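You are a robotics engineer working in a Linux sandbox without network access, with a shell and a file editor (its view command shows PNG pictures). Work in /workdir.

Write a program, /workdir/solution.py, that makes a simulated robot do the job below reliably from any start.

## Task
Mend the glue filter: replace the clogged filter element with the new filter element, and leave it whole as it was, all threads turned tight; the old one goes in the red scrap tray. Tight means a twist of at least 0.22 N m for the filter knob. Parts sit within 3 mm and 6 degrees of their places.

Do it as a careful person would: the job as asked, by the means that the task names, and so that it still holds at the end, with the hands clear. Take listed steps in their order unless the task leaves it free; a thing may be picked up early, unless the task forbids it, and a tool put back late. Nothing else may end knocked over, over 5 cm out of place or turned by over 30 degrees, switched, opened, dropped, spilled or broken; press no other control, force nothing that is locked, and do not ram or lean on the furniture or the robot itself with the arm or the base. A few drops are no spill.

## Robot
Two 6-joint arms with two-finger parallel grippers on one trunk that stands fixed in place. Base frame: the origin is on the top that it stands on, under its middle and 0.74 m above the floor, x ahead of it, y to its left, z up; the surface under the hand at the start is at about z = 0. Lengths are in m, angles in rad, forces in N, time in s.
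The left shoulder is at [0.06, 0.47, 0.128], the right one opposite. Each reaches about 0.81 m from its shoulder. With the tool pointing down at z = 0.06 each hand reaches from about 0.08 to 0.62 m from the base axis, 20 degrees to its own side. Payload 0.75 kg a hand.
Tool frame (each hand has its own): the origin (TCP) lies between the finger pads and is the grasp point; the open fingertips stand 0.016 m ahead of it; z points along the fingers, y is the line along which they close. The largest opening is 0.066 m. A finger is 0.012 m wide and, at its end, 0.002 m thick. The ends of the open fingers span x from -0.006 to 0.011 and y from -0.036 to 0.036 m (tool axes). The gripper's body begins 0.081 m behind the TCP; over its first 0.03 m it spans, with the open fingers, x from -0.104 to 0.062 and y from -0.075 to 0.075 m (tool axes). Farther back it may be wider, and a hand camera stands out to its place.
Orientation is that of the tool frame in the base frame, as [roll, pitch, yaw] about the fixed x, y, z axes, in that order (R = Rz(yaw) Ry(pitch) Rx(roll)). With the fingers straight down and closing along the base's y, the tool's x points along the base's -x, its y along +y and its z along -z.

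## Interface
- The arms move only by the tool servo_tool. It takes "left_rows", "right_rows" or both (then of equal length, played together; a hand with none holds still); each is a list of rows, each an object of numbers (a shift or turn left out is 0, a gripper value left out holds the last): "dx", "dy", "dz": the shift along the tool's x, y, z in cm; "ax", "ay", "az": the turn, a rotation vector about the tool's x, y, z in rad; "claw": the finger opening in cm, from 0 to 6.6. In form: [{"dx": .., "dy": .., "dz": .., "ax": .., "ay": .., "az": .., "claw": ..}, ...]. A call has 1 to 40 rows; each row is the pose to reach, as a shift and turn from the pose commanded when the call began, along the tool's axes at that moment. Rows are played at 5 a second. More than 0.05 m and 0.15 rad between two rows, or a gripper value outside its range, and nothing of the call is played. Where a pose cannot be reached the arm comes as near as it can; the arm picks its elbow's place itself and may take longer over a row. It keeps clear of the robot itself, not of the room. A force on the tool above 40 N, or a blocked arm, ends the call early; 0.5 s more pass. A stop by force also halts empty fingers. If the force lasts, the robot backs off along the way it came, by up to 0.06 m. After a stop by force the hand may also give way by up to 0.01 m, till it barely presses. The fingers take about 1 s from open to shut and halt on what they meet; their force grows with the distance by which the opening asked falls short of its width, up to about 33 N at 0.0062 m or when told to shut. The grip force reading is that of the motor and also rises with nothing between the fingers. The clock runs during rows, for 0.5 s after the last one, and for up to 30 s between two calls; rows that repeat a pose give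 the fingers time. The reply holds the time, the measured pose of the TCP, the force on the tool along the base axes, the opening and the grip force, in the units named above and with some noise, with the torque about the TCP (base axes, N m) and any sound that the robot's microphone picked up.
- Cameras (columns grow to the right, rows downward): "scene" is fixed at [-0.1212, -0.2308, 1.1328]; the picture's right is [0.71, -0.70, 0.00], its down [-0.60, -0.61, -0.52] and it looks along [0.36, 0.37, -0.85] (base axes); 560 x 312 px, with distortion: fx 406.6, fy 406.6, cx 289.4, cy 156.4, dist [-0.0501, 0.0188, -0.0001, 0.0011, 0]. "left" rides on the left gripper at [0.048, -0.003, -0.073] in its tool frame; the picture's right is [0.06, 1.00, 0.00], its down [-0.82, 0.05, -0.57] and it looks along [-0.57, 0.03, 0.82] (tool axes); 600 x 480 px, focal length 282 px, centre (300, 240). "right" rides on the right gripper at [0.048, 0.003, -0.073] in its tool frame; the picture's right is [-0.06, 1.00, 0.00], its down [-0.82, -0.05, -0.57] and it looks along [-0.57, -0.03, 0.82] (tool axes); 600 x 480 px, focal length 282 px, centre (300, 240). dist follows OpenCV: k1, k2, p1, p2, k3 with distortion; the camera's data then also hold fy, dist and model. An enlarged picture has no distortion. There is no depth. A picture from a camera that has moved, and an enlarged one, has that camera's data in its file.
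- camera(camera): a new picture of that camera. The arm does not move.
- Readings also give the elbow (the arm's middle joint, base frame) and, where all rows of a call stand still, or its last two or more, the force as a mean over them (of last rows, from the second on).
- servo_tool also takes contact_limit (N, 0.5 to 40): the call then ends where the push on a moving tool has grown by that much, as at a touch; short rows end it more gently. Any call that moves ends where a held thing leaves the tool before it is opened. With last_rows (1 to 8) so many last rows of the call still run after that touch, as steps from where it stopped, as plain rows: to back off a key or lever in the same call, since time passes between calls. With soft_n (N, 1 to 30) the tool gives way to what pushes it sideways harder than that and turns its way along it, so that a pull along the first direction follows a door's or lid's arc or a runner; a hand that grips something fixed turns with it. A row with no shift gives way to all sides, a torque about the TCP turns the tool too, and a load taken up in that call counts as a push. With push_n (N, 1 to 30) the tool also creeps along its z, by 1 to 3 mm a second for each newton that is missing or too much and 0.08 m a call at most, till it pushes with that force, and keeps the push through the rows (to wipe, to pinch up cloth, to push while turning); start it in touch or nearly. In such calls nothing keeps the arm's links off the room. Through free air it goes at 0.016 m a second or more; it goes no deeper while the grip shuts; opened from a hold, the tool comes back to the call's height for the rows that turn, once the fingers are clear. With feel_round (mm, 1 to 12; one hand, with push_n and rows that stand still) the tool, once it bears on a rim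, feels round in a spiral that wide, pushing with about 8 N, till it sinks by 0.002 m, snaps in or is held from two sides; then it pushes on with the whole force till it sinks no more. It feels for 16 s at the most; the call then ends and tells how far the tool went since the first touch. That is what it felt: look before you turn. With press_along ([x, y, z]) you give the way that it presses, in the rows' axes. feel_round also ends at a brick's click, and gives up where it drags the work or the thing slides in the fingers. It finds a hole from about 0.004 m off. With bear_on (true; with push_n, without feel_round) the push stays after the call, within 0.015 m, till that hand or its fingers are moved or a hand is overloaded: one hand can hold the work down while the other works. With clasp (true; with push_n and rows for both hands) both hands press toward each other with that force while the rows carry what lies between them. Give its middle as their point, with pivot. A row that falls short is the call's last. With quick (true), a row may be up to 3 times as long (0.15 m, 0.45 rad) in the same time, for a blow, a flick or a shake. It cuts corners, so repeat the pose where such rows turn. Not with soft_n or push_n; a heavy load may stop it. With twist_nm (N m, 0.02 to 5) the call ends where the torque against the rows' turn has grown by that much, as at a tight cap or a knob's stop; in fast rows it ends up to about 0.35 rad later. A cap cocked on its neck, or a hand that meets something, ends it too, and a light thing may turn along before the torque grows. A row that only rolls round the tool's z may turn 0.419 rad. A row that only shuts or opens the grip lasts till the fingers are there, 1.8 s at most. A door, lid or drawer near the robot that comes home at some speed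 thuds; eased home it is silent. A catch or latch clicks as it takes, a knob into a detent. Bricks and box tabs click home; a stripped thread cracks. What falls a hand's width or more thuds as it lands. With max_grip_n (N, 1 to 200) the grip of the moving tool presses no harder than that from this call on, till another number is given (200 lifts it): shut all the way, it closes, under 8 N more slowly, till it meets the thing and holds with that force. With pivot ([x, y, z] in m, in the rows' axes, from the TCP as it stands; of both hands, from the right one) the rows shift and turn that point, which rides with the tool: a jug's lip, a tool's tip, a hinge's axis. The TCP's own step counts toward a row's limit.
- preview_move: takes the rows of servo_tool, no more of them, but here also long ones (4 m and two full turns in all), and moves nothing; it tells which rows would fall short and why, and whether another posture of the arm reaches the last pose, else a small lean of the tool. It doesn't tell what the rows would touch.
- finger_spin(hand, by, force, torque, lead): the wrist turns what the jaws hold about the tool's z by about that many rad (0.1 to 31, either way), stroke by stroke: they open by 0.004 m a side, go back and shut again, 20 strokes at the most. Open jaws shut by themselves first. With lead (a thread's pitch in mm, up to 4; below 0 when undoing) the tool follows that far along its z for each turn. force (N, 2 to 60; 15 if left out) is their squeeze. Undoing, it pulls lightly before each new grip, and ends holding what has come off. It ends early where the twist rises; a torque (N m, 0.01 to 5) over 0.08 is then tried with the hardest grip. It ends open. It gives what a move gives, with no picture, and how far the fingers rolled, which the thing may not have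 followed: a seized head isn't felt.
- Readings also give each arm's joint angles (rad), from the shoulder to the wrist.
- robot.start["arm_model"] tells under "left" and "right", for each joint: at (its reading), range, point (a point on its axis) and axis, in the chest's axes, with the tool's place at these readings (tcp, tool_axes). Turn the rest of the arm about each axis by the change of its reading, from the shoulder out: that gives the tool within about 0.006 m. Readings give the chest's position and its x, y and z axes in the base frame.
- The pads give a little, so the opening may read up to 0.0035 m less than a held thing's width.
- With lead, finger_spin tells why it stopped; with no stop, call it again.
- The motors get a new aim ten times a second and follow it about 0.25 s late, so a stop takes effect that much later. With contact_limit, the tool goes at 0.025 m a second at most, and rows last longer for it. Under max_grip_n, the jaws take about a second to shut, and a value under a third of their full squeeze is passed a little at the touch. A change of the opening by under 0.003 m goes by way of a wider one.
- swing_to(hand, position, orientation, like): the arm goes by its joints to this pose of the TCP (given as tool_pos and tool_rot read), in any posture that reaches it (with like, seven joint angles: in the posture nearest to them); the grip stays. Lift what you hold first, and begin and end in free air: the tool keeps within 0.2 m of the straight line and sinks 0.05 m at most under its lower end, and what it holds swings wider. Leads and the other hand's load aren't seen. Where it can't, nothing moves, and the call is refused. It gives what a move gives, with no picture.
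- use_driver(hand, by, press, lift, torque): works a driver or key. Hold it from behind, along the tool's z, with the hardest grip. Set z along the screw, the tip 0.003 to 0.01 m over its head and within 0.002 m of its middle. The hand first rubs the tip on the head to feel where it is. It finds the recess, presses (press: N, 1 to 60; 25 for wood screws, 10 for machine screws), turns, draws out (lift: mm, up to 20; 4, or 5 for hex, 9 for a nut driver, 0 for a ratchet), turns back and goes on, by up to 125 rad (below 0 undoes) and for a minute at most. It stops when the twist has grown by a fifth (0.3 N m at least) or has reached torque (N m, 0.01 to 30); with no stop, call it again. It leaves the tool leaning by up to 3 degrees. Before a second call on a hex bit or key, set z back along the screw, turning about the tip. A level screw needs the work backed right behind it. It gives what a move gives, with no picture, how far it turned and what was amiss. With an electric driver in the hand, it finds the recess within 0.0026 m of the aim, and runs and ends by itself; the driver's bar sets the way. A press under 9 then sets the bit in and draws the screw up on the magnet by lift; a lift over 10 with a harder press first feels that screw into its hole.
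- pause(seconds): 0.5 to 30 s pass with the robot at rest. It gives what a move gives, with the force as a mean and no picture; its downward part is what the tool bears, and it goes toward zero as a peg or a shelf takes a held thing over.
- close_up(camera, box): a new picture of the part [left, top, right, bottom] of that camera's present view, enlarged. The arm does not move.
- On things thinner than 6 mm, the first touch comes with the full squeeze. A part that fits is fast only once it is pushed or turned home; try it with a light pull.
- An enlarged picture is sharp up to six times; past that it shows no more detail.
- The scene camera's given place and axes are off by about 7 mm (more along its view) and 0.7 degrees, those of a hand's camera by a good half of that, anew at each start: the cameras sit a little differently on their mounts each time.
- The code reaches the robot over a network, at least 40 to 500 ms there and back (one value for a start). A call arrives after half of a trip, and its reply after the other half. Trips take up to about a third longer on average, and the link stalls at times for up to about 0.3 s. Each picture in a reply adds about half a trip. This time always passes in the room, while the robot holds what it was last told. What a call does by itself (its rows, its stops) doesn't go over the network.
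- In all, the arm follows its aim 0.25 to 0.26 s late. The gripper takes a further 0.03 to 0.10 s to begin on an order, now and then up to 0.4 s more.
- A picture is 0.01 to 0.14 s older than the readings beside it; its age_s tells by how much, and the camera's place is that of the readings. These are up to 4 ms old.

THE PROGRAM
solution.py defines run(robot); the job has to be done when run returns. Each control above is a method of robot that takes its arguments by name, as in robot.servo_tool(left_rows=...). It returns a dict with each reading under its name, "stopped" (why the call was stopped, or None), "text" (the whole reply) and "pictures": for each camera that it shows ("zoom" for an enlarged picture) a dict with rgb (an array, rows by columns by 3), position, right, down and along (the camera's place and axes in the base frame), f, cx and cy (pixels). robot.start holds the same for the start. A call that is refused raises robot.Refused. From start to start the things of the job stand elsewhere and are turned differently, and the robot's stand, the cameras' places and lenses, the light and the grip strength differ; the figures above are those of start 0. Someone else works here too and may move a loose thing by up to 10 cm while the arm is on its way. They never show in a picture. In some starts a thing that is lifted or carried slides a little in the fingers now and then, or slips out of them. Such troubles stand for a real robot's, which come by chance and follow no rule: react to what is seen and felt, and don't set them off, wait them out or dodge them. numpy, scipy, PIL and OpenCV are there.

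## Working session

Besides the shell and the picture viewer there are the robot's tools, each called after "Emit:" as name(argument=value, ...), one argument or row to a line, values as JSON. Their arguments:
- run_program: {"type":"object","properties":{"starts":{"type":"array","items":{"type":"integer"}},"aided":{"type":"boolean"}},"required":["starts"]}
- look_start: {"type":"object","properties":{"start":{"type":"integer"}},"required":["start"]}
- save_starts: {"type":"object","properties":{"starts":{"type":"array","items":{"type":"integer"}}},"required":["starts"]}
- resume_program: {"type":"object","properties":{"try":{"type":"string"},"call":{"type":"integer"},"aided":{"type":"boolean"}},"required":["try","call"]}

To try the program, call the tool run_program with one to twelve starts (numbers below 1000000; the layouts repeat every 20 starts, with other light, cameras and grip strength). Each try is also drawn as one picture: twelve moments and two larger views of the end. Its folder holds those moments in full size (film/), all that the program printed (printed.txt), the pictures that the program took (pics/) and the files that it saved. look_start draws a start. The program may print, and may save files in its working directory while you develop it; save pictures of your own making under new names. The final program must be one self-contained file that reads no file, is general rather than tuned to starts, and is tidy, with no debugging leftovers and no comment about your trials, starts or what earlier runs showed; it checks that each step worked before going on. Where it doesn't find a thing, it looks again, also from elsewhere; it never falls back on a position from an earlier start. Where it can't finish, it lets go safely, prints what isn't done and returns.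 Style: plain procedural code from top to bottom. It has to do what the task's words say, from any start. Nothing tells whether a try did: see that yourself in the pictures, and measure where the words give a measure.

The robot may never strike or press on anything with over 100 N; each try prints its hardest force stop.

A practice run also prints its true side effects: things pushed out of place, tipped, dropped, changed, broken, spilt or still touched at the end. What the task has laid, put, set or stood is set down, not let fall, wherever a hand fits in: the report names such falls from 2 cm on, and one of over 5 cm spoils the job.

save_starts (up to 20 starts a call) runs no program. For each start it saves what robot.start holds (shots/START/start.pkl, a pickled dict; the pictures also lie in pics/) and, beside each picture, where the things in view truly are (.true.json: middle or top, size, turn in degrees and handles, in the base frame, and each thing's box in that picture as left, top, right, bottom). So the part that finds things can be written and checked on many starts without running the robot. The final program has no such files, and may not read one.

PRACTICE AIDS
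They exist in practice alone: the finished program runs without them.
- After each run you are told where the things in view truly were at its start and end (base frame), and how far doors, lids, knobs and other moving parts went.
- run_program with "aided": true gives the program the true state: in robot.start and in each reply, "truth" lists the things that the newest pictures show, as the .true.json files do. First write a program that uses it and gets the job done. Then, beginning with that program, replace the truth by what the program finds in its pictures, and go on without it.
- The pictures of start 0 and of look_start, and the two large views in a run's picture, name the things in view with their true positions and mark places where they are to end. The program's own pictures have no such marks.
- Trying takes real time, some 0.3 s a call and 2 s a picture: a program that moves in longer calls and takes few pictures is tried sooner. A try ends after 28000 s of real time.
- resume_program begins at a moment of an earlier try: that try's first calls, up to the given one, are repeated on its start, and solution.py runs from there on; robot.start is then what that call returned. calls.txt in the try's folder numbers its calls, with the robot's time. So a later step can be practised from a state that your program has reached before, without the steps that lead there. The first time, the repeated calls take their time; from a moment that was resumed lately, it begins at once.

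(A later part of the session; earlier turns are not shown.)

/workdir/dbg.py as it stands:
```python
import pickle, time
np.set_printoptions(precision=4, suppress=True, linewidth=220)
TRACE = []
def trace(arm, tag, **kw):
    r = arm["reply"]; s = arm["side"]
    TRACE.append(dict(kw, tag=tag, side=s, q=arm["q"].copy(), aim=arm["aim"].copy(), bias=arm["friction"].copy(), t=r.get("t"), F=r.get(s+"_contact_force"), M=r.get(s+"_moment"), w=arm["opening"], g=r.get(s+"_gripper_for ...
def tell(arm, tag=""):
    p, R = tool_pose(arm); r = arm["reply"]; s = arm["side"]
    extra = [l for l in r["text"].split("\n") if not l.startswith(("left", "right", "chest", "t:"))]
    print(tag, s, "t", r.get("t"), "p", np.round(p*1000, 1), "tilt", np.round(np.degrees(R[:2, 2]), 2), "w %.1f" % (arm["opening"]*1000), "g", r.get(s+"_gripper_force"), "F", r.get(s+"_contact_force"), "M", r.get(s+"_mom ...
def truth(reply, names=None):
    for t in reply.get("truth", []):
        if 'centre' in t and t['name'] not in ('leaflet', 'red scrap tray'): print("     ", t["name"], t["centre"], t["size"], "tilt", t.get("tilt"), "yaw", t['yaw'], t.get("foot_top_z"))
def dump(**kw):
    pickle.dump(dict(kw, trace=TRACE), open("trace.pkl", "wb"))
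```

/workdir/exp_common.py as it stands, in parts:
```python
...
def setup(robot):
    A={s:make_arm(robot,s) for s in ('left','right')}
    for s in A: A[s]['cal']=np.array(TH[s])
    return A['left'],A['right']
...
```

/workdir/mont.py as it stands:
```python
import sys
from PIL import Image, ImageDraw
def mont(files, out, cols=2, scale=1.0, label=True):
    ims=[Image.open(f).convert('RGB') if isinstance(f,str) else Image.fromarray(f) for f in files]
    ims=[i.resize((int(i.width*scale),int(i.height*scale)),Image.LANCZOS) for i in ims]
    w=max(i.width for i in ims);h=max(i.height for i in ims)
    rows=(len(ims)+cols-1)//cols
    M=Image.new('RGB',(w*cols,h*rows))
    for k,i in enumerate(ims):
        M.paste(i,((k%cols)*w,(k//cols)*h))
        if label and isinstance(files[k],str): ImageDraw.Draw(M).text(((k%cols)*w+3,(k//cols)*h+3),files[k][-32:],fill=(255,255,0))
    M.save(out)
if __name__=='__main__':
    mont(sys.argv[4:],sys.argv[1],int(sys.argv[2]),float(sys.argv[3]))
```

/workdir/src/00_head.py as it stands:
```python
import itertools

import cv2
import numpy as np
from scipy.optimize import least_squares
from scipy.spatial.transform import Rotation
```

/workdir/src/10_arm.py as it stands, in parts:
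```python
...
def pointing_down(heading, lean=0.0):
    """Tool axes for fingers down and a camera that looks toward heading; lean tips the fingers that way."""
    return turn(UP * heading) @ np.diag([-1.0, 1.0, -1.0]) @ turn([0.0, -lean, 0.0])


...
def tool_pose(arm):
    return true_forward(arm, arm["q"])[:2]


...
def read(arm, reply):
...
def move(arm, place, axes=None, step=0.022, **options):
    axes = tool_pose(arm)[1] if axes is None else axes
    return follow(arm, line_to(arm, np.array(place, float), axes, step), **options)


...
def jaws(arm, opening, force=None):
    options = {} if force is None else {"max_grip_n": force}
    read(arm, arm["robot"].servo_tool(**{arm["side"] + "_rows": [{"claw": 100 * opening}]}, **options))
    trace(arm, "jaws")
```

View /workdir/v/a.png

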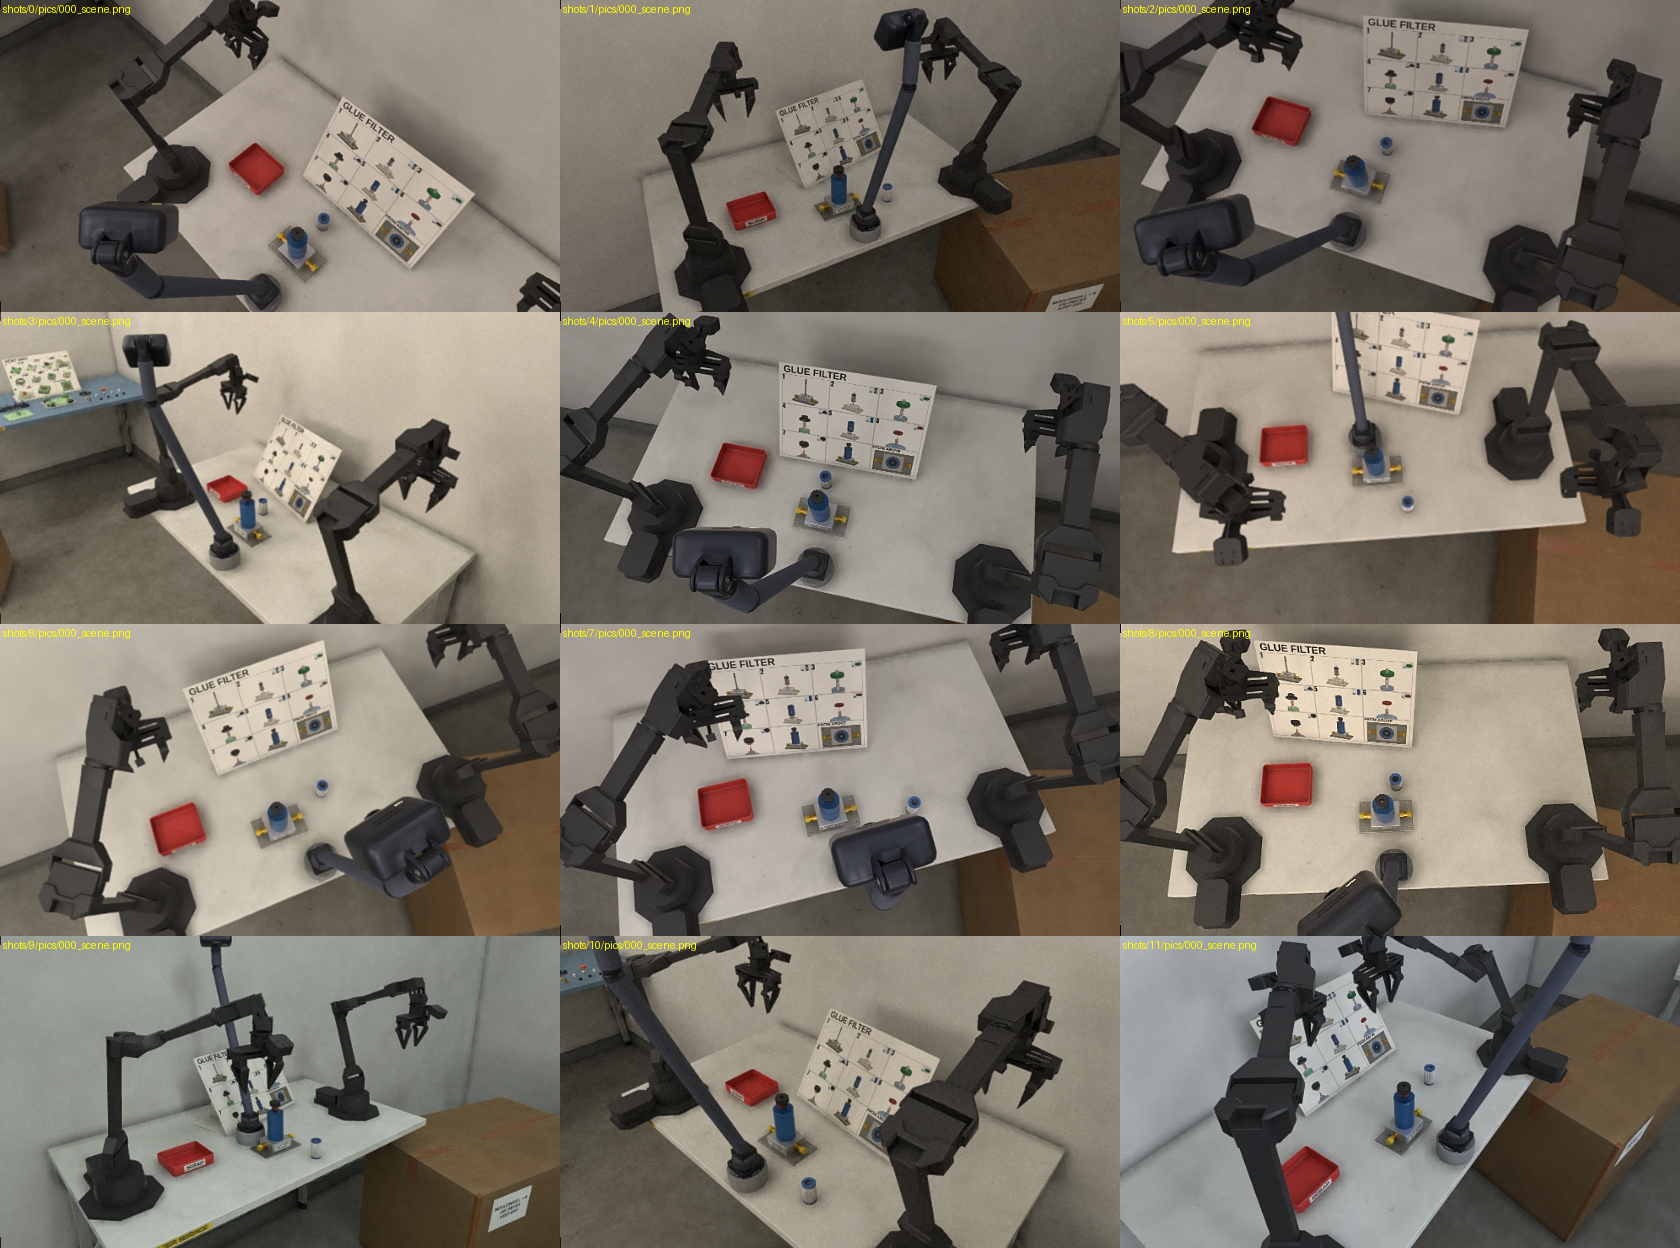

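View /workdir/v/b.png

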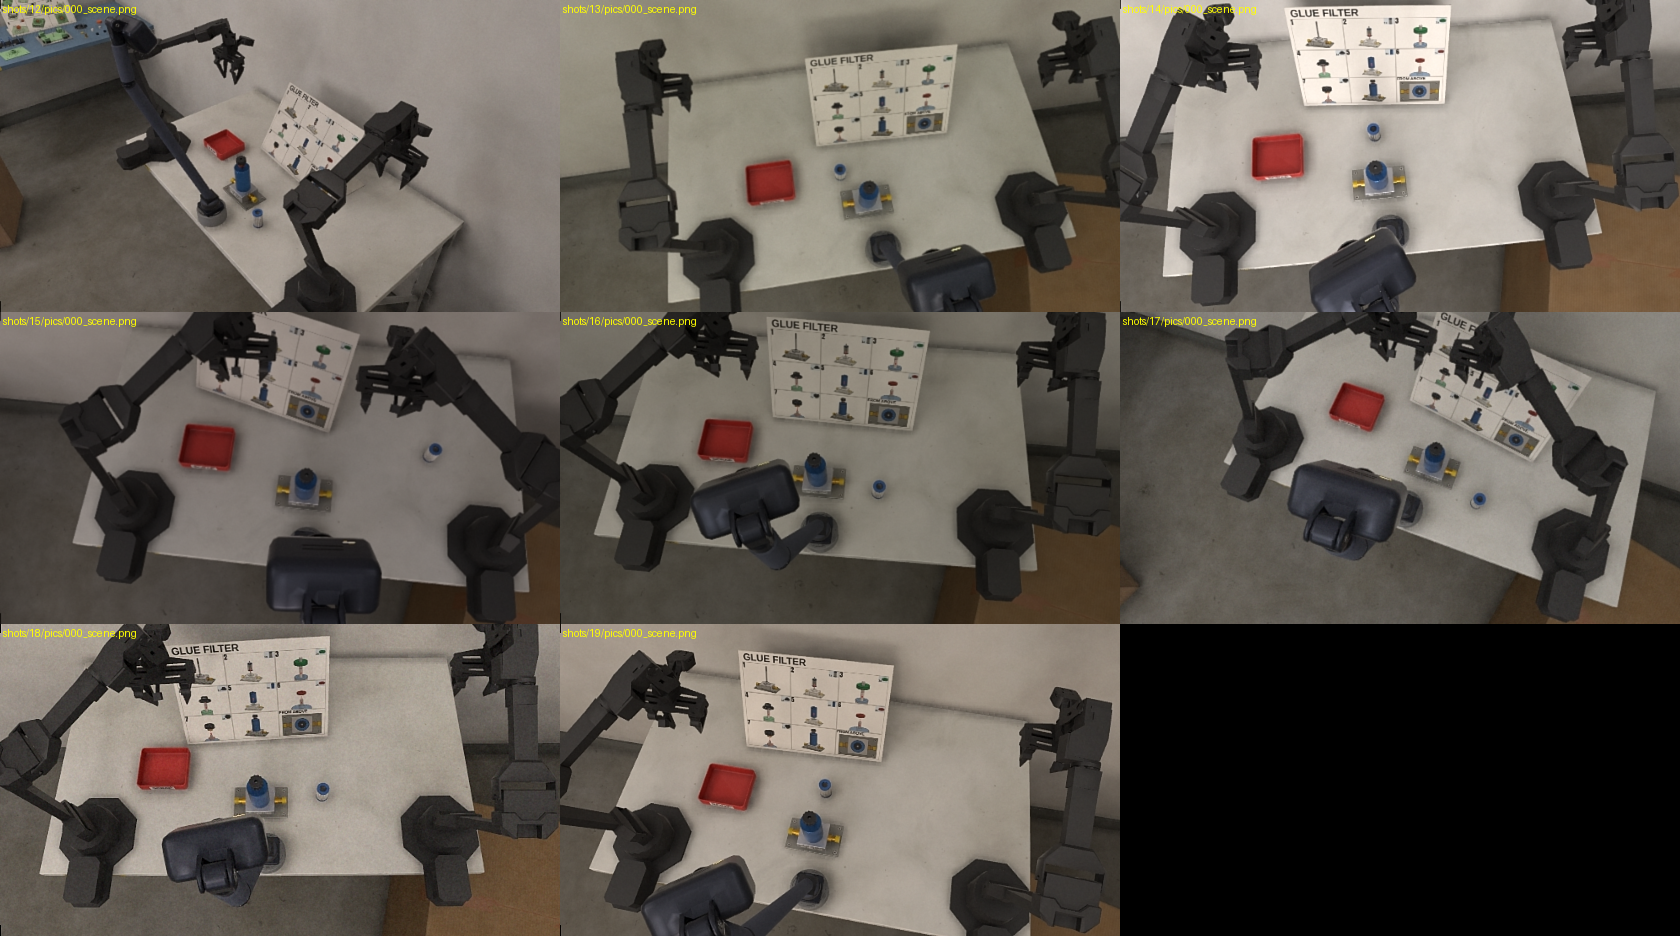

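```bash
cd /workdir && ls runs; for r in 007 008 009 010; do ls runs/${r}_start0/pics/*.png | wc -l; done; python3 - <<'E'
import pickle
from mont import mont
ims=[]
for r in ('008','009','010'):
    d=pickle.load(open(f'runs/{r}_start0/trace.pkl','rb'))
    for p in d['pics']:
        print(r,len(ims),p['side'],p['tag'],p['rgb'].shape,round(p['f']),[round(x,3) for x in p['position']])
        ims.append(p['rgb'])
mont(ims[:24],'v/a.png',6,0.5)
mont(ims[24:48],'v/b.png',6,0.5)
E
```

```text
002_start0
003_start0
004_start0
005_start0
006_start0
007_start0
008_start0
009_start0
010_start0
11
9
19
23
008 0 left  (480, 600, 3) 845 [np.float64(0.131), np.float64(-0.028), np.float64(0.231)]
008 1 right  (480, 600, 3) 845 [np.float64(0.154), np.float64(-0.166), np.float64(0.122)]
008 2 left  (480, 600, 3) 845 [np.float64(0.13), np.float64(-0.026), np.float64(0.236)]
008 3 right  (480, 600, 3) 845 [np.float64(0.154), np.float64(-0.166), np.float64(0.122)]
008 4 left  (480, 600, 3) 845 [np.float64(0.13), np.float64(-0.027), np.float64(0.242)]
008 5 right  (480, 600, 3) 845 [np.float64(0.154), np.float64(-0.166), np.float64(0.122)]
008 6 left  (480, 600, 3) 845 [np.float64(0.129), np.float64(-0.027), np.float64(0.261)]
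008 7 right  (480, 600, 3) 1409 [np.float64(0.154), np.float64(-0.166), np.float64(0.122)]
009 8 left  (480, 600, 3) 282 [np.float64(0.088), np.float64(0.244), np.float64(0.134)]
009 9 left  (480, 600, 3) 845 [np.float64(0.134), np.float64(0.062), np.float64(0.258)]
009 10 left  (480, 600, 3) 845 [np.float64(0.132), np.float64(0.062), np.float64(0.227)]
009 11 right  (480, 600, 3) 1409 [np.float64(0.154), np.float64(-0.166), np.float64(0.122)]
009 12 left  (480, 600, 3) 845 [np.float64(0.135), np.float64(0.064), np.float64(0.255)]
009 13 right  (480, 600, 3) 1409 [np.float64(0.154), np.float64(-0.166), np.float64(0.122)]
009 14 left  (480, 600, 3) 282 [np.float64(0.158), np.float64(0.213), np.float64(0.136)]
009 15 left  (480, 600, 3) 845 [np.float64(0.132), np.float64(0.062), np.float64(0.259)]
009 16 left  (480, 600, 3) 282 [np.float64(0.132), np.float64(0.064), np.float64(0.192)]
009 17 right  (480, 600, 3) 282 [np.float64(0.154), np.float64(-0.168), np.float64(0.119)]
009 18 left  (480, 600, 3) 282 [np.float64(0.133), np.float64(0.063), np.float64(0.246)]
009 19 right  (480, 600, 3) 282 [np.float64(0.154), np.float64(-0.167), np.float64(0.12)]
009 20 left  (480, 600, 3) 282 [np.float64(0.131), np.float64(0.062), np.float64(0.329)]
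009 21 right  (480, 600, 3) 282 [np.float64(0.154), np.float64(-0.167), np.float64(0.12)]
009 22 right  (480, 600, 3) 845 [np.float64(0.154), np.float64(-0.167), np.float64(0.12)]
009 23 left  (480, 600, 3) 282 [np.float64(0.227), np.float64(0.194), np.float64(0.204)]
009 24 left  (480, 600, 3) 845 [np.float64(0.132), np.float64(0.062), np.float64(0.269)]
009 25 right  (480, 600, 3) 845 [np.float64(0.154), np.float64(-0.166), np.float64(0.121)]
010 26 left  (480, 600, 3) 845 [np.float64(0.133), np.float64(0.063), np.float64(0.203)]
010 27 left  (480, 600, 3) 845 [np.float64(0.133), np.float64(0.063), np.float64(0.203)]
010 28 right  (480, 600, 3) 1409 [np.float64(0.148), np.float64(-0.216), np.float64(0.112)]
010 29 left  (480, 600, 3) 845 [np.float64(0.132), np.float64(0.062), np.float64(0.256)]
010 30 right  (480, 600, 3) 845 [np.float64(0.148), np.float64(-0.216), np.float64(0.112)]
010 31 left  (480, 600, 3) 282 [np.float64(0.027), np.float64(0.242), np.float64(0.146)]
010 32 left  (480, 600, 3) 845 [np.float64(0.133), np.float64(0.064), np.float64(0.272)]
010 33 left  (480, 600, 3) 845 [np.float64(0.133), np.float64(0.063), np.float64(0.19)]
010 34 left  (480, 600, 3) 845 [np.float64(0.133), np.float64(0.063), np.float64(0.188)]
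010 35 right  (480, 600, 3) 1409 [np.float64(0.148), np.float64(-0.215), np.float64(0.113)]
010 36 left  (480, 600, 3) 845 [np.float64(0.132), np.float64(0.062), np.float64(0.253)]
010 37 right  (480, 600, 3) 845 [np.float64(0.148), np.float64(-0.215), np.float64(0.113)]
010 38 left  (480, 600, 3) 282 [np.float64(0.088), np.float64(0.323), np.float64(0.142)]
010 39 left  (480, 600, 3) 845 [np.float64(0.133), np.float64(0.064), np.float64(0.27)]
010 40 left  (480, 600, 3) 845 [np.float64(0.133), np.float64(0.063), np.float64(0.167)]
010 41 left  (480, 600, 3) 845 [np.float64(0.133), np.float64(0.063), np.float64(0.164)]
010 42 right  (480, 600, 3) 1409 [np.float64(0.149), np.float64(-0.215), np.float64(0.113)]
010 43 left  (480, 600, 3) 845 [np.float64(0.133), np.float64(0.062), np.float64(0.293)]
010 44 right  (480, 600, 3) 845 [np.float64(0.149), np.float64(-0.215), np.float64(0.113)]
010 45 left  (480, 600, 3) 282 [np.float64(0.237), np.float64(0.346), np.float64(0.183)]
010 46 left  (480, 600, 3) 845 [np.float64(0.134), np.float64(0.061), np.float64(0.269)]
010 47 right  (480, 600, 3) 615 [np.float64(0.149), np.float64(-0.215), np.float64(0.113)]
```

View /workdir/v/a.png

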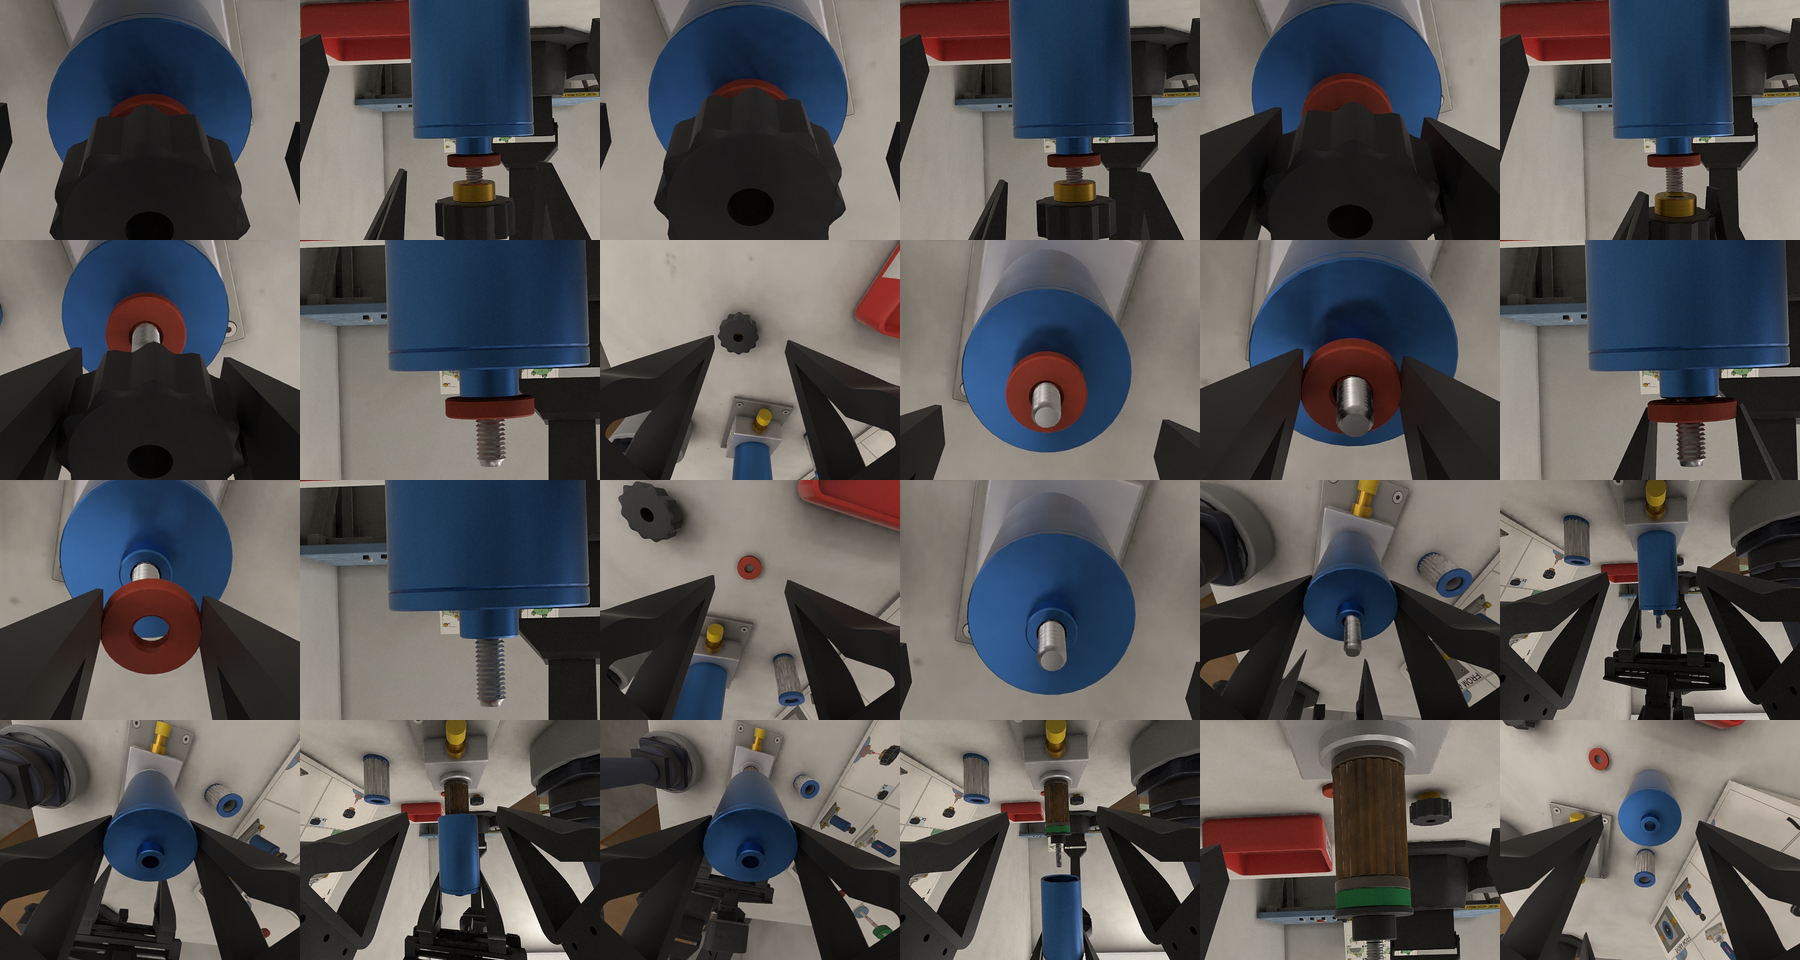

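View /workdir/v/b.png

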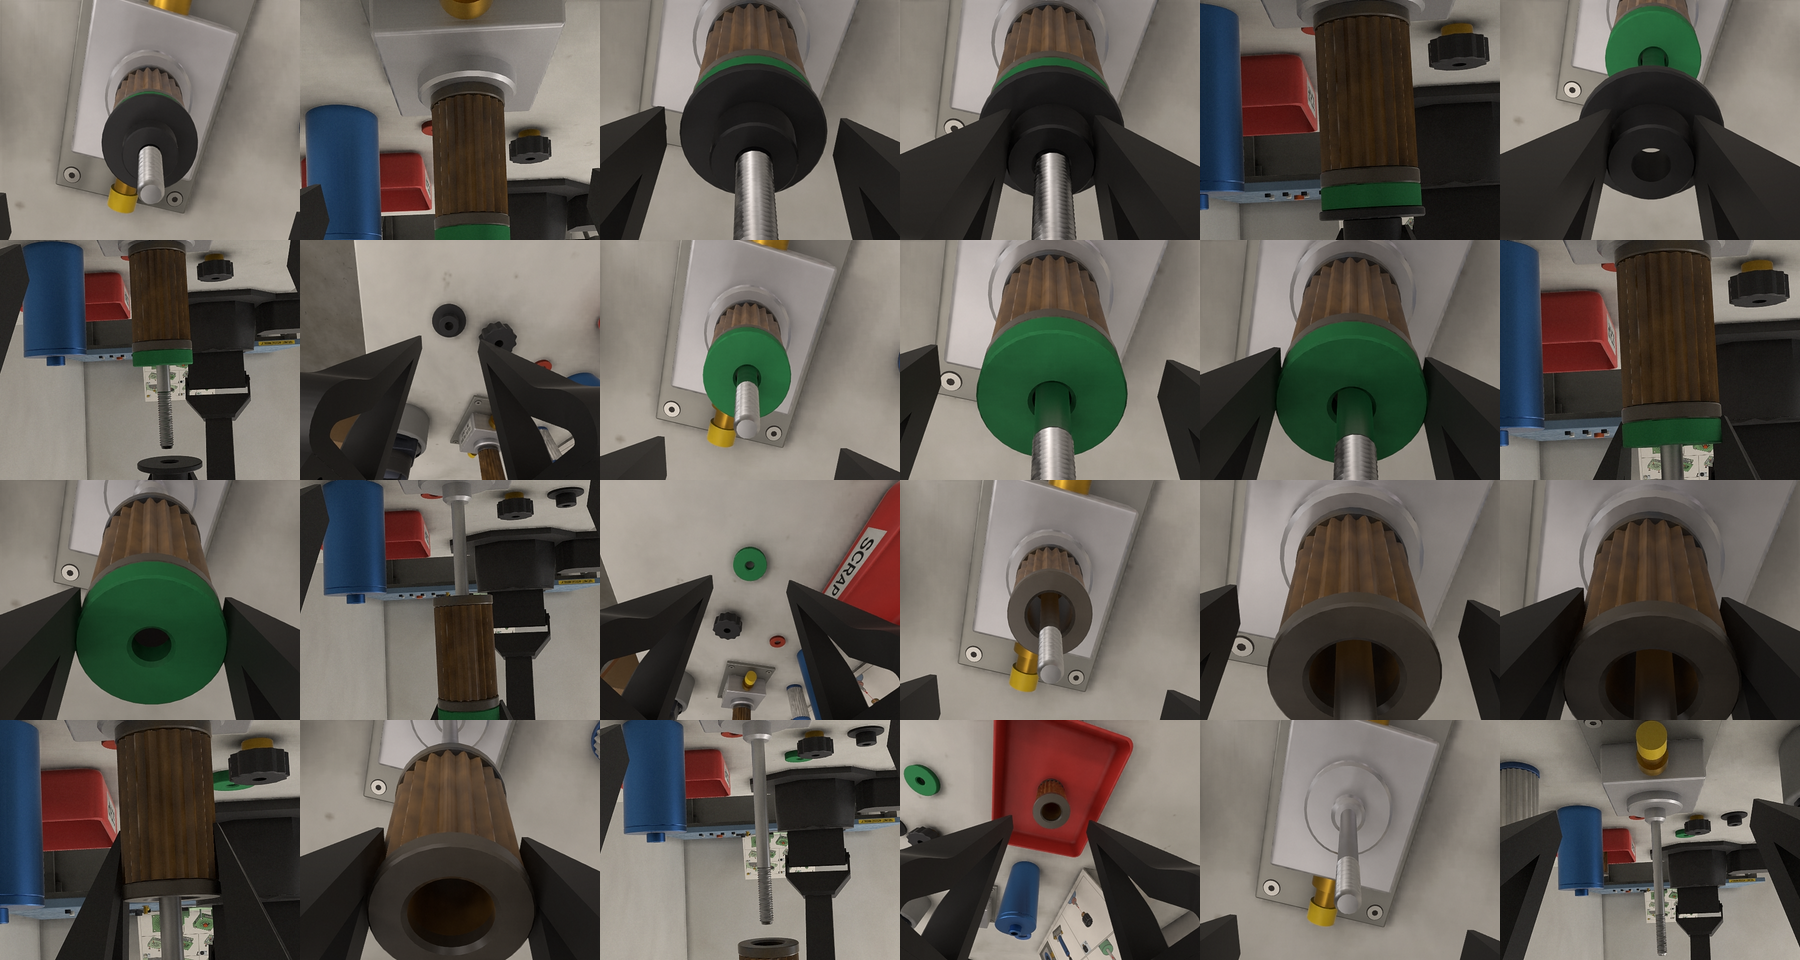

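```bash
cd /workdir && python3 - <<'E'
import pickle,numpy as np
np.set_printoptions(precision=1, suppress=True, linewidth=220)
for r in ('009','010'):
    d=pickle.load(open(f'runs/{r}_start0/trace.pkl','rb'))
    T=[t for t in d['trace'] if t['side']=='left']
    for a,b in zip(T,T[1:]):
        if b['tag']=='jaws':
            print(r,'t',b['t'],'w %.1f->%.1f'%(a['w']*1e3,b['w']*1e3),'p',a['pose'][0]*1e3,'dp',(b['pose'][0]-a['pose'][0])*1e3,'dq',(b['q']-a['q'])*1e3,'lag',(a['aim']-a['q'])*1e3,'F',a['F'],b['F'])
E
cat runs/010_start0/printed.txt | cut -c1-260 | head -60; python3 - <<'E'
import json,collections
S=collections.defaultdict(set)
for i in range(20):
    for c in ('scene','left','right'):
        for t in json.load(open(f'/workdir/shots/{i}/pics/000_{c}.true.json'))['things']:
            S[t['name']].add(tuple(t['size']))
print(S)
E
```

```text
009 t 456.6 w 32.2->48.5 p [ 99.3 199.   15.7] dp [-8.1 -1.5  0.5] dq [20.9 -2.2  0.8 17.7 -2.8 14.2] lag [  0.2  32.4   6.4   2.6 -19.   -2.9] F [-1.4, 5.2, 27.0] [-11.5, 2.4, 24.7]
009 t 471.1 w 50.1->22.8 p [147.4  19.9 154.6] dp [ 0.1 -0.1  2. ] dq [-0.6 -0.5 -6.   1.1  6.3 -4. ] lag [ -0.1 -17.2 -10.3   2.1   2.5  -8.5] F [0.7, -4.2, -0.6] [1.7, -2.2, -0.7]
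009 t 482.6 w 23.0->47.6 p [170.  168.4  15.9] dp [-11.7  -1.9   0.6] dq [23.  -1.3 -0.9 29.5 12.1  4.5] lag [ 2.6 31.6  1.   2.3 -7.7 -8.1] F [0.9, 2.3, 12.9] [-13.4, 2.2, 24.4]
009 t 487.2 w 49.9->65.8 p [169.7 170.  208.6] dp [0.1 0.1 1.2] dq [-0.5 -1.2 -2.7  0.2  2.9 -0.6] lag [  2.5 -10.  -11.6  -3.1   0.4   1.6] F [-0.7, -1.0, -2.2] [1.0, -1.0, -1.6]
009 t 496.8 w 65.8->52.4 p [147.   21.  120.8] dp [0.2 0.1 0.3] dq [ 0.4 -0.5 -0.3 -2.1  0.7  0.9] lag [  1.5 -15.4  -6.1   1.9   0.9   1.5] F [0.0, -0.6, -1.4] [0.3, -3.4, 0.8]
009 t 513.9 w 52.7->66.0 p [239.9 146.8  89.3] dp [ 1.3  2.1 -7.6] dq [-3.8 17.3  4.4 -4.1 -5.1 -1.9] lag [ -1.9  35.5   6.  -11.7 -12.1   0.9] F [-2.6, 0.3, 19.5] [0.7, -0.3, 2.2]
010 t 527.1 w 66.0->40.0 p [149.5  19.  189.8] dp [ 0.  -1.  -0.2] dq [-0.5 -0.8  1.9  2.  -7.1 -0.2] lag [ -1.1 -20.5  -4.9   3.9  -9.   -6.5] F [-0.3, 6.2, -1.2] [0.1, 3.4, -1.1]
010 t 560.6 w 40.0->19.1 p [148.   20.1 132.6] dp [ 0.4  0.3 -0.3] dq [-1.   1.5 -1.3  0.   2.8 -1.1] lag [ -2.6 -16.4  -4.3   2.2   7.2  -8.7] F [-0.6, 1.8, 0.3] [0.0, 1.2, 4.3]
010 t 574.5 w 19.1->40.0 p [ 39.6 198.6  21.5] dp [-0.   0.5 -0.8] dq [-0.2  1.8  1.3  0.6 -1.2 -0.6] lag [ -6.9 -15.7   4.2   3.7   2.1 -11.8] F [0.5, 0.3, 1.1] [-0.9, 0.0, 1.7]
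010 t 583.1 w 40.0->52.0 p [148.9  21.4 201.4] dp [ 0.1 -0.9 -0.1] dq [ 0.1  5.1 -7.5 -0.   4.4 -0.1] lag [ -5.3 -10.3 -19.1   1.6  12.  -10.7] F [-0.8, 6.4, -2.6] [-0.9, 6.5, -3.5]
010 t 588.3 w 52.0->32.9 p [148.3  20.3 119.7] dp [-0.6  0.1 -2.3] dq [-0.9  1.1  6.   5.1 -7.1 -1.8] lag [ -2.5 -16.4   0.5   7.5  -1.1  -5.4] F [0.9, -0.9, 2.3] [-0.5, 1.3, 4.2]
010 t 603.0 w 32.4->52.4 p [ 98.9 278.8  17.4] dp [-0.1 -0.1 -1.1] dq [ 0.6  5.5  0.  -0.3 -3.5  0.9] lag [-12.   -6.2  -0.9   5.1   3.5 -17.4] F [0.1, 0.4, 7.5] [-0.2, -0.6, 2.6]
010 t 611.7 w 52.4->52.4 p [147.8  21.5 199.3] dp [ 0.  -0.6  0.1] dq [ 0.2  2.3 -3.9 -0.   1.6  0.2] lag [ -7.1 -11.  -20.5   8.5   7.5  -7.3] F [-1.9, 6.1, -3.1] [-0.7, 5.9, -3.0]
010 t 625.8 w 52.4->31.5 p [148.   19.8  96.5] dp [-0.2  0.7 -2.7] dq [ 0.2  0.3  8.9 -0.1 -9.2  0.6] lag [ -4.  -15.5   0.3   3.3  -1.4  -6.4] F [0.1, -1.4, 2.6] [-0.8, 2.1, 3.5]
010 t 643.0 w 31.5->52.4 p [248.6 300.6  60.3] dp [-0.1  0.1 -1.9] dq [-0.3  5.7  1.8  0.3 -4.8 -0.3] lag [-15.9   3.3  -4.5  14.1  -2.5 -30. ] F [-0.2, 2.5, 10.6] [0.1, -0.3, 3.1]
 right t 523.1 p [ 149.9 -124.8   99.6] tilt [-0.24 43.02] w 66.0 g 0.0 F [1.3, 4.4, -1.9] M [-0.04, -0.05, -0.1] None []
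disc first [ 1.4 -0.7 -1.7] ok True dt 16.3 left t 543.4 p [148.   20.2 162.3] tilt [ 0.32 -0.1 ] w 40.0 g 0.0 F [-0.1, 2.9, -0.2] M [0.12, 0.01, -0.04] None []
disc first [ 2.3 -0.5  1.4] ok True dt 14.5 left t 557.9 p [148.   20.1 132.6] tilt [ 0.26 -0.29] w 40.0 g 0.0 F [-0.6, 1.8, 0.3] M [-0.06, 0.06, 0.01] None []
grip left t 560.6 p [148.4  20.4 132.3] tilt [ 0.23 -0.12] w 19.1 g 9.8 F [0.0, 1.2, 4.3] M [0.08, -0.02, 0.01] None []
      new filter element [0.262, 0.026, 0.03] [0.034, 0.034, 0.06] tilt 0 yaw -3.0 [0.0, 0.06]
      element gasket [0.148, 0.02, 0.107] [0.034, 0.034, 0.008] tilt 0 yaw -90.0 [0.103, 0.111]
      end disc [0.148, 0.02, 0.118] [0.036, 0.036, 0.014] tilt 0 yaw -90.0 [0.111, 0.125]
      filter housing [0.241, 0.148, 0.052] [0.054, 0.054, 0.104] tilt 0 yaw -90.0 [0.0, 0.104]
      fibre washer [0.17, 0.167, 0.003] [0.024, 0.024, 0.005] tilt 0 yaw -95.0 [0.0, 0.005]
      filter knob [0.09, 0.195, 0.012] [0.036, 0.036, 0.023] tilt 0 yaw 87.0 [0.0, 0.023]
      clogged filter element [0.148, 0.02, 0.073] [0.034, 0.034, 0.06] tilt 0 yaw -90.0 [0.043, 0.103]
 left t 564.2 p [147.1  19.7 185.3] tilt [-0.03  0.12] w 19.1 g 9.7 F [0.6, -0.1, -3.4] M [-0.18, -0.05, 0.02] None []
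      new filter element [0.262, 0.026, 0.03] [0.034, 0.034, 0.06] tilt 0 yaw -3.0 [0.0, 0.06]
      element gasket [0.148, 0.02, 0.107] [0.034, 0.034, 0.008] tilt 0 yaw -90.0 [0.103, 0.111]
      end disc [0.147, 0.02, 0.171] [0.036, 0.036, 0.014] tilt 0 yaw -90.0 [0.164, 0.178]
      filter housing [0.241, 0.148, 0.052] [0.054, 0.054, 0.104] tilt 0 yaw -90.0 [0.0, 0.104]
      fibre washer [0.17, 0.167, 0.003] [0.024, 0.024, 0.005] tilt 0 yaw -95.0 [0.0, 0.005]
      filter knob [0.09, 0.195, 0.012] [0.036, 0.036, 0.023] tilt 0 yaw 87.0 [0.0, 0.023]
      clogged filter element [0.148, 0.02, 0.073] [0.034, 0.034, 0.06] tilt 0 yaw -90.0 [0.043, 0.103]
above left t 571.6 p [ 39.2 198.6  40.9] tilt [-0.01 -0.13] w 19.1 g 9.3 F [0.1, -0.3, 2.7] M [0.14, -0.01, 0.03] None []
down left t 573.5 p [ 39.6 198.6  21.5] tilt [-0.1  -0.29] w 19.1 g 9.6 F [0.5, 0.3, 1.1] M [0.03, 0.04, 0.0] None []
      new filter element [0.262, 0.026, 0.03] [0.034, 0.034, 0.06] tilt 0 yaw -3.0 [0.0, 0.06]
      element gasket [0.148, 0.02, 0.107] [0.034, 0.034, 0.008] tilt 0 yaw -90.0 [0.103, 0.111]
      end disc [0.039, 0.197, 0.007] [0.036, 0.036, 0.014] tilt 0 yaw -90.0 [0.0, 0.014]
      filter housing [0.241, 0.148, 0.052] [0.054, 0.054, 0.104] tilt 0 yaw -90.0 [0.0, 0.104]
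      fibre washer [0.17, 0.167, 0.003] [0.024, 0.024, 0.005] tilt 0 yaw -95.0 [0.0, 0.005]
      filter knob [0.09, 0.195, 0.012] [0.036, 0.036, 0.023] tilt 0 yaw 87.0 [0.0, 0.023]
      clogged filter element [0.148, 0.02, 0.073] [0.034, 0.034, 0.06] tilt 0 yaw -90.0 [0.043, 0.103]
gasket first [0.3 0.4 0. ] ok True dt 1.4 left t 584.5 p [148.3  20.4 150. ] tilt [0.05 0.13] w 52.0 g 0.0 F [0.3, -0.7, 1.3] M [0.17, -0.02, 0.01] None []
gasket first [ 0.3  0.3 -0.3] ok True dt 1.3 left t 585.8 p [148.3  20.3 119.7] tilt [0.09 0.08] w 52.0 g 0.0 F [0.9, -0.9, 2.3] M [0.16, 0.0, -0.01] None []
grip left t 588.3 p [147.7  20.4 117.4] tilt [-0.19  0.03] w 32.9 g 9.9 F [-0.5, 1.3, 4.2] M [0.09, 0.05, 0.02] None []
      new filter element [0.262, 0.026, 0.03] [0.034, 0.034, 0.06] tilt 0 yaw -3.0 [0.0, 0.06]
      element gasket [0.147, 0.02, 0.107] [0.034, 0.034, 0.008] tilt 0 yaw -90.0 [0.103, 0.111]
      end disc [0.039, 0.197, 0.007] [0.036, 0.036, 0.014] tilt 0 yaw -90.0 [0.0, 0.014]
      filter housing [0.241, 0.148, 0.052] [0.054, 0.054, 0.104] tilt 0 yaw -90.0 [0.0, 0.104]
      fibre washer [0.17, 0.167, 0.003] [0.024, 0.024, 0.005] tilt 0 yaw -95.0 [0.0, 0.005]
      filter knob [0.09, 0.195, 0.012] [0.036, 0.036, 0.023] tilt 0 yaw 87.0 [0.0, 0.023]
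      clogged filter element [0.147, 0.02, 0.073] [0.034, 0.034, 0.06] tilt 0 yaw -90.0 [0.043, 0.103]
 left t 592.2 p [147.7  20.1 181.8] tilt [0.01 0.24] w 32.9 g 9.9 F [0.1, -1.2, -3.0] M [-0.15, -0.01, -0.02] None []
      new filter element [0.262, 0.026, 0.03] [0.034, 0.034, 0.06] tilt 0 yaw -3.0 [0.0, 0.06]
      element gasket [0.148, 0.02, 0.172] [0.034, 0.034, 0.008] tilt 0 yaw -90.0 [0.167, 0.176]
      end disc [0.039, 0.197, 0.007] [0.036, 0.036, 0.014] tilt 0 yaw -90.0 [0.0, 0.014]
      filter housing [0.241, 0.148, 0.052] [0.054, 0.054, 0.104] tilt 0 yaw -90.0 [0.0, 0.104]
      fibre washer [0.17, 0.167, 0.003] [0.024, 0.024, 0.005] tilt 0 yaw -95.0 [0.0, 0.005]
      filter knob [0.09, 0.195, 0.012] [0.036, 0.036, 0.023] tilt 0 yaw 87.0 [0.0, 0.023]
      clogged filter element [0.148, 0.02, 0.138] [0.034, 0.034, 0.06] tilt 0 yaw -90.0 [0.107, 0.168]
above left t 600.1 p [ 99.3 279.5  36.9] tilt [ 0.18 -0.03] w 32.4 g 9.6 F [0.0, -0.6, 1.8] M [0.16, 0.02, 0.03] None []
down left t 601.9 p [ 98.9 278.8  17.4] tilt [ 0.06 -0.44] w 32.4 g 9.5 F [0.1, 0.4, 7.5] M [0.25, 0.02, 0.0] None []
      new filter element [0.262, 0.026, 0.03] [0.034, 0.034, 0.06] tilt 0 yaw -3.0 [0.0, 0.06]
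      element gasket [0.099, 0.276, 0.004] [0.034, 0.034, 0.008] tilt 0 yaw -94.0 [0.0, 0.008]
      end disc [0.039, 0.197, 0.007] [0.036, 0.036, 0.014] tilt 0 yaw -90.0 [0.0, 0.014]
      filter housing [0.241, 0.148, 0.052] [0.054, 0.054, 0.104] tilt 0 yaw -90.0 [0.0, 0.104]
      fibre washer [0.17, 0.167, 0.003] [0.024, 0.024, 0.005] tilt 0 yaw -95.0 [0.0, 0.005]
      filter knob [0.09, 0.195, 0.012] [0.036, 0.036, 0.023] tilt 0 yaw 87.0 [0.0, 0.023]
      clogged filter element [0.148, 0.02, 0.073] [0.034, 0.034, 0.06] tilt 0 yaw -154.0 [0.043, 0.103]
old first [ 1.  -0.  -0.6] ok True dt 10.1 left t 621.8 p [147.7  20.  127.8] tilt [-0.05 -0.19] w 52.4 g 0.0 F [0.9, -2.5, -1.6] M [-0.06, -0.06, -0.03] None []
old first [-0.  -0.2 -0.5] ok True dt 1.2 left t 623.0 p [148.   19.8  96.5] tilt [0.13 0.09] w 52.4 g 0.0 F [0.1, -1.4, 2.6] M [0.17, 0.03, -0.01] None []
grip left t 625.8 p [147.8  20.5  93.8] tilt [0.14 0.1 ] w 31.5 g 10.0 F [-0.8, 2.1, 3.5] M [0.06, 0.06, -0.02] None []
      new filter element [0.262, 0.026, 0.03] [0.034, 0.034, 0.06] tilt 0 yaw -3.0 [0.0, 0.06]
      element gasket [0.099, 0.276, 0.004] [0.034, 0.034, 0.008] tilt 0 yaw -94.0 [0.0, 0.008]
defaultdict(<class 'set'>, {'new filter element': {(0.034, 0.034, 0.06)}, 'filter housing': {(0.054, 0.054, 0.104)}, 'filter knob': {(0.036, 0.036, 0.023)}, 'red scrap tray': {(0.134, 0.114), (0.14, 0.12, 0.035)}, 'leaflet': {(0.42, 0.193, 0.265)}})
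```

```bash
cd /workdir && python3 - <<'E'
import pickle,numpy as np
s=pickle.load(open('shots/0/start.pkl','rb'))
print(s.keys()); print(s['arm_model']['left']); print({k:(v if k!='rgb' else v.shape) for k,v in s['pictures']['scene'].items()})
print(s['text'][:3000])
E
ls runs/010_start0; tail -5 runs/010_start0/calls.txt | cut -c1-300
```

```text
dict_keys(['stopped', 'text', 't', 'left_tool_pos', 'left_tool_rot', 'left_contact_force', 'left_moment', 'left_gripper_width', 'left_gripper_force', 'left_joint angles', 'left_elbow', 'right_tool_pos', 'right_tool_rot', 'right_contact_force', 'right_moment', 'right_gripper_width', 'right_gripper_force', 'right_joint angles', 'right_elbow', 'chest position', 'chest axes', 'pictures', 'arm_model'])
{'at': [0.11048, -0.12619, 0.0, 1.4111, 0.0014, 1.86523, 0.10961], 'range': [[-3.05433, 3.05433], [-1.81514, 1.22173], [0.0, 0.0], [0.03491, 3.10669], [-3.05433, 3.05433], [-1.8326, 2.19911], [-3.05433, 3.05433]], 'point': [[0.06, 0.47, -0.048], [0.06, 0.47, 0.0], [0.06, 0.47, 0.0], [0.0812, 0.4676, 0.3051], [0.2719, 0.4465, 0.3616], [0.3672, 0.4359, 0.3898], [0.3663, 0.4359, 0.285]], 'axis': [[0.0, 0.0, -1.0], [0.1103, 0.9939, 0.0], [0.0, 0.0, 0.0], [0.1103, 0.9939, 0.0], [-0.9535, 0.1058, -0.2821], [0.1107, 0.9939, -0.0013], [0.0086, 0.0004, 1.0]], 'slides': [False, False, False, False, False, False, False], 'tcp': [0.3656, 0.4358, 0.19], 'tool_axes': [[-1.0, 0.0006, 0.0078], [0.0006, 1.0, -0.0004], [-0.0078, -0.0004, -1.0]]}
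{'position': array([-0.1212, -0.2308,  1.1328]), 'right': array([ 0.7141, -0.7001,  0.    ]), 'down': array([-0.5983, -0.6103, -0.5192]), 'along': array([ 0.3634,  0.3707, -0.8547]), 'f': 406.6, 'cx': 289.4, 'cy': 156.4, 'fy': 406.6, 'dist': array([-0.0501,  0.0188, -0.0001,  0.0011,  0.    ]), 'model': 'radial', 'age_s': 0.136, 'rgb': (312, 560, 3)}
t: 0.0
left_tool_pos: [0.3654, 0.4359, 0.318]
left_tool_rot: [3.141, -0.007, 3.142]
left_contact_force: [-0.3, -0.3, 0.3]
left_moment: [0.01, 0.01, 0.01]
left_gripper_width: 0.066
left_gripper_force: 0.1
left_joint angles: [0.11, -0.126, 0.0, 1.41, 0.002, 1.866, 0.11]
left_elbow: [0.0809, 0.4679, 0.433]
right_tool_pos: [0.3005, -0.4696, 0.3261]
right_tool_rot: [-3.142, -0.007, -3.138]
right_contact_force: [0.6, -1.0, 0.1]
right_moment: [0.02, 0.01, 0.02]
right_gripper_width: 0.066
right_gripper_force: 0.0
right_joint angles: [0.002, -0.335, 0.0, 1.585, 0.0, 1.901, -0.003]
right_elbow: [0.0181, -0.47, 0.4309]
chest position: [0.0001, -0.0001, 0.128]
chest axes: [[1.0, 0.0, 0.0], [0.0, 1.0, 0.0], [0.0, 0.0, 1.0]]
calls.txt
film
film.png
pics
printed.txt
solution.py
trace.pkl
201 644.6 s camera
202 646.9 s servo_tool
203 650.5 s servo_tool
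204 650.7 s close_up
205 650.9 s close_up
```

```bash
cd /workdir && cat src/00_head.py src/10_arm.py dbg.py exp_common.py > solution.py && cat >> solution.py <<'E'

def run(robot):
    L,Rr=setup(robot)
    D=pointing_down(-1.38)
    move(L,[0.148,0.12,0.24],D); move(L,[0.148,0.16,0.20],D)
    def watch(tag,n=4):
        q0=L['q'].copy(); p0=tool_pose(L)[0]
        print(tag,'lag',np.round((L['aim']-q0)*1e3,1),'p',np.round(p0*1e3,1))
        for k in range(n):
            read(L,robot.pause(seconds=0.5)); print('   pause',np.round((L['q']-q0)*1e3,1),np.round((tool_pose(L)[0]-p0)*1e3,1))
        for w in (0.03,0.05):
            jaws(L,w); print('   jaws',np.round((L['q']-q0)*1e3,1),np.round((tool_pose(L)[0]-p0)*1e3,1))
    for z,st in ((0.15,0.022),(0.12,0.022),(0.15,0.022),(0.12,0.004),(0.09,0.004),(0.12,0.004)):
        move(L,[0.148,0.16,z],D,step=st); watch('z %.2f step %.3f'%(z,st))
    for x,y,st in ((0.18,0.16,0.022),(0.18,0.13,0.022),(0.15,0.16,0.004)):
        move(L,[x,y,0.12],D,step=st); watch('xy %.2f %.2f step %.3f'%(x,y,st))
    move(L,[0.148,0.16,0.20],D); move(L,[0.148,0.02,0.20],D)
    for sgn in (1,-1):
        r=robot.preview_move(left_rows=[{'az':sgn*a,'dz':3.0} for a in np.arange(0.3,3.1,0.3)]); print(r['text'])
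E
```

```text
(no output)
```

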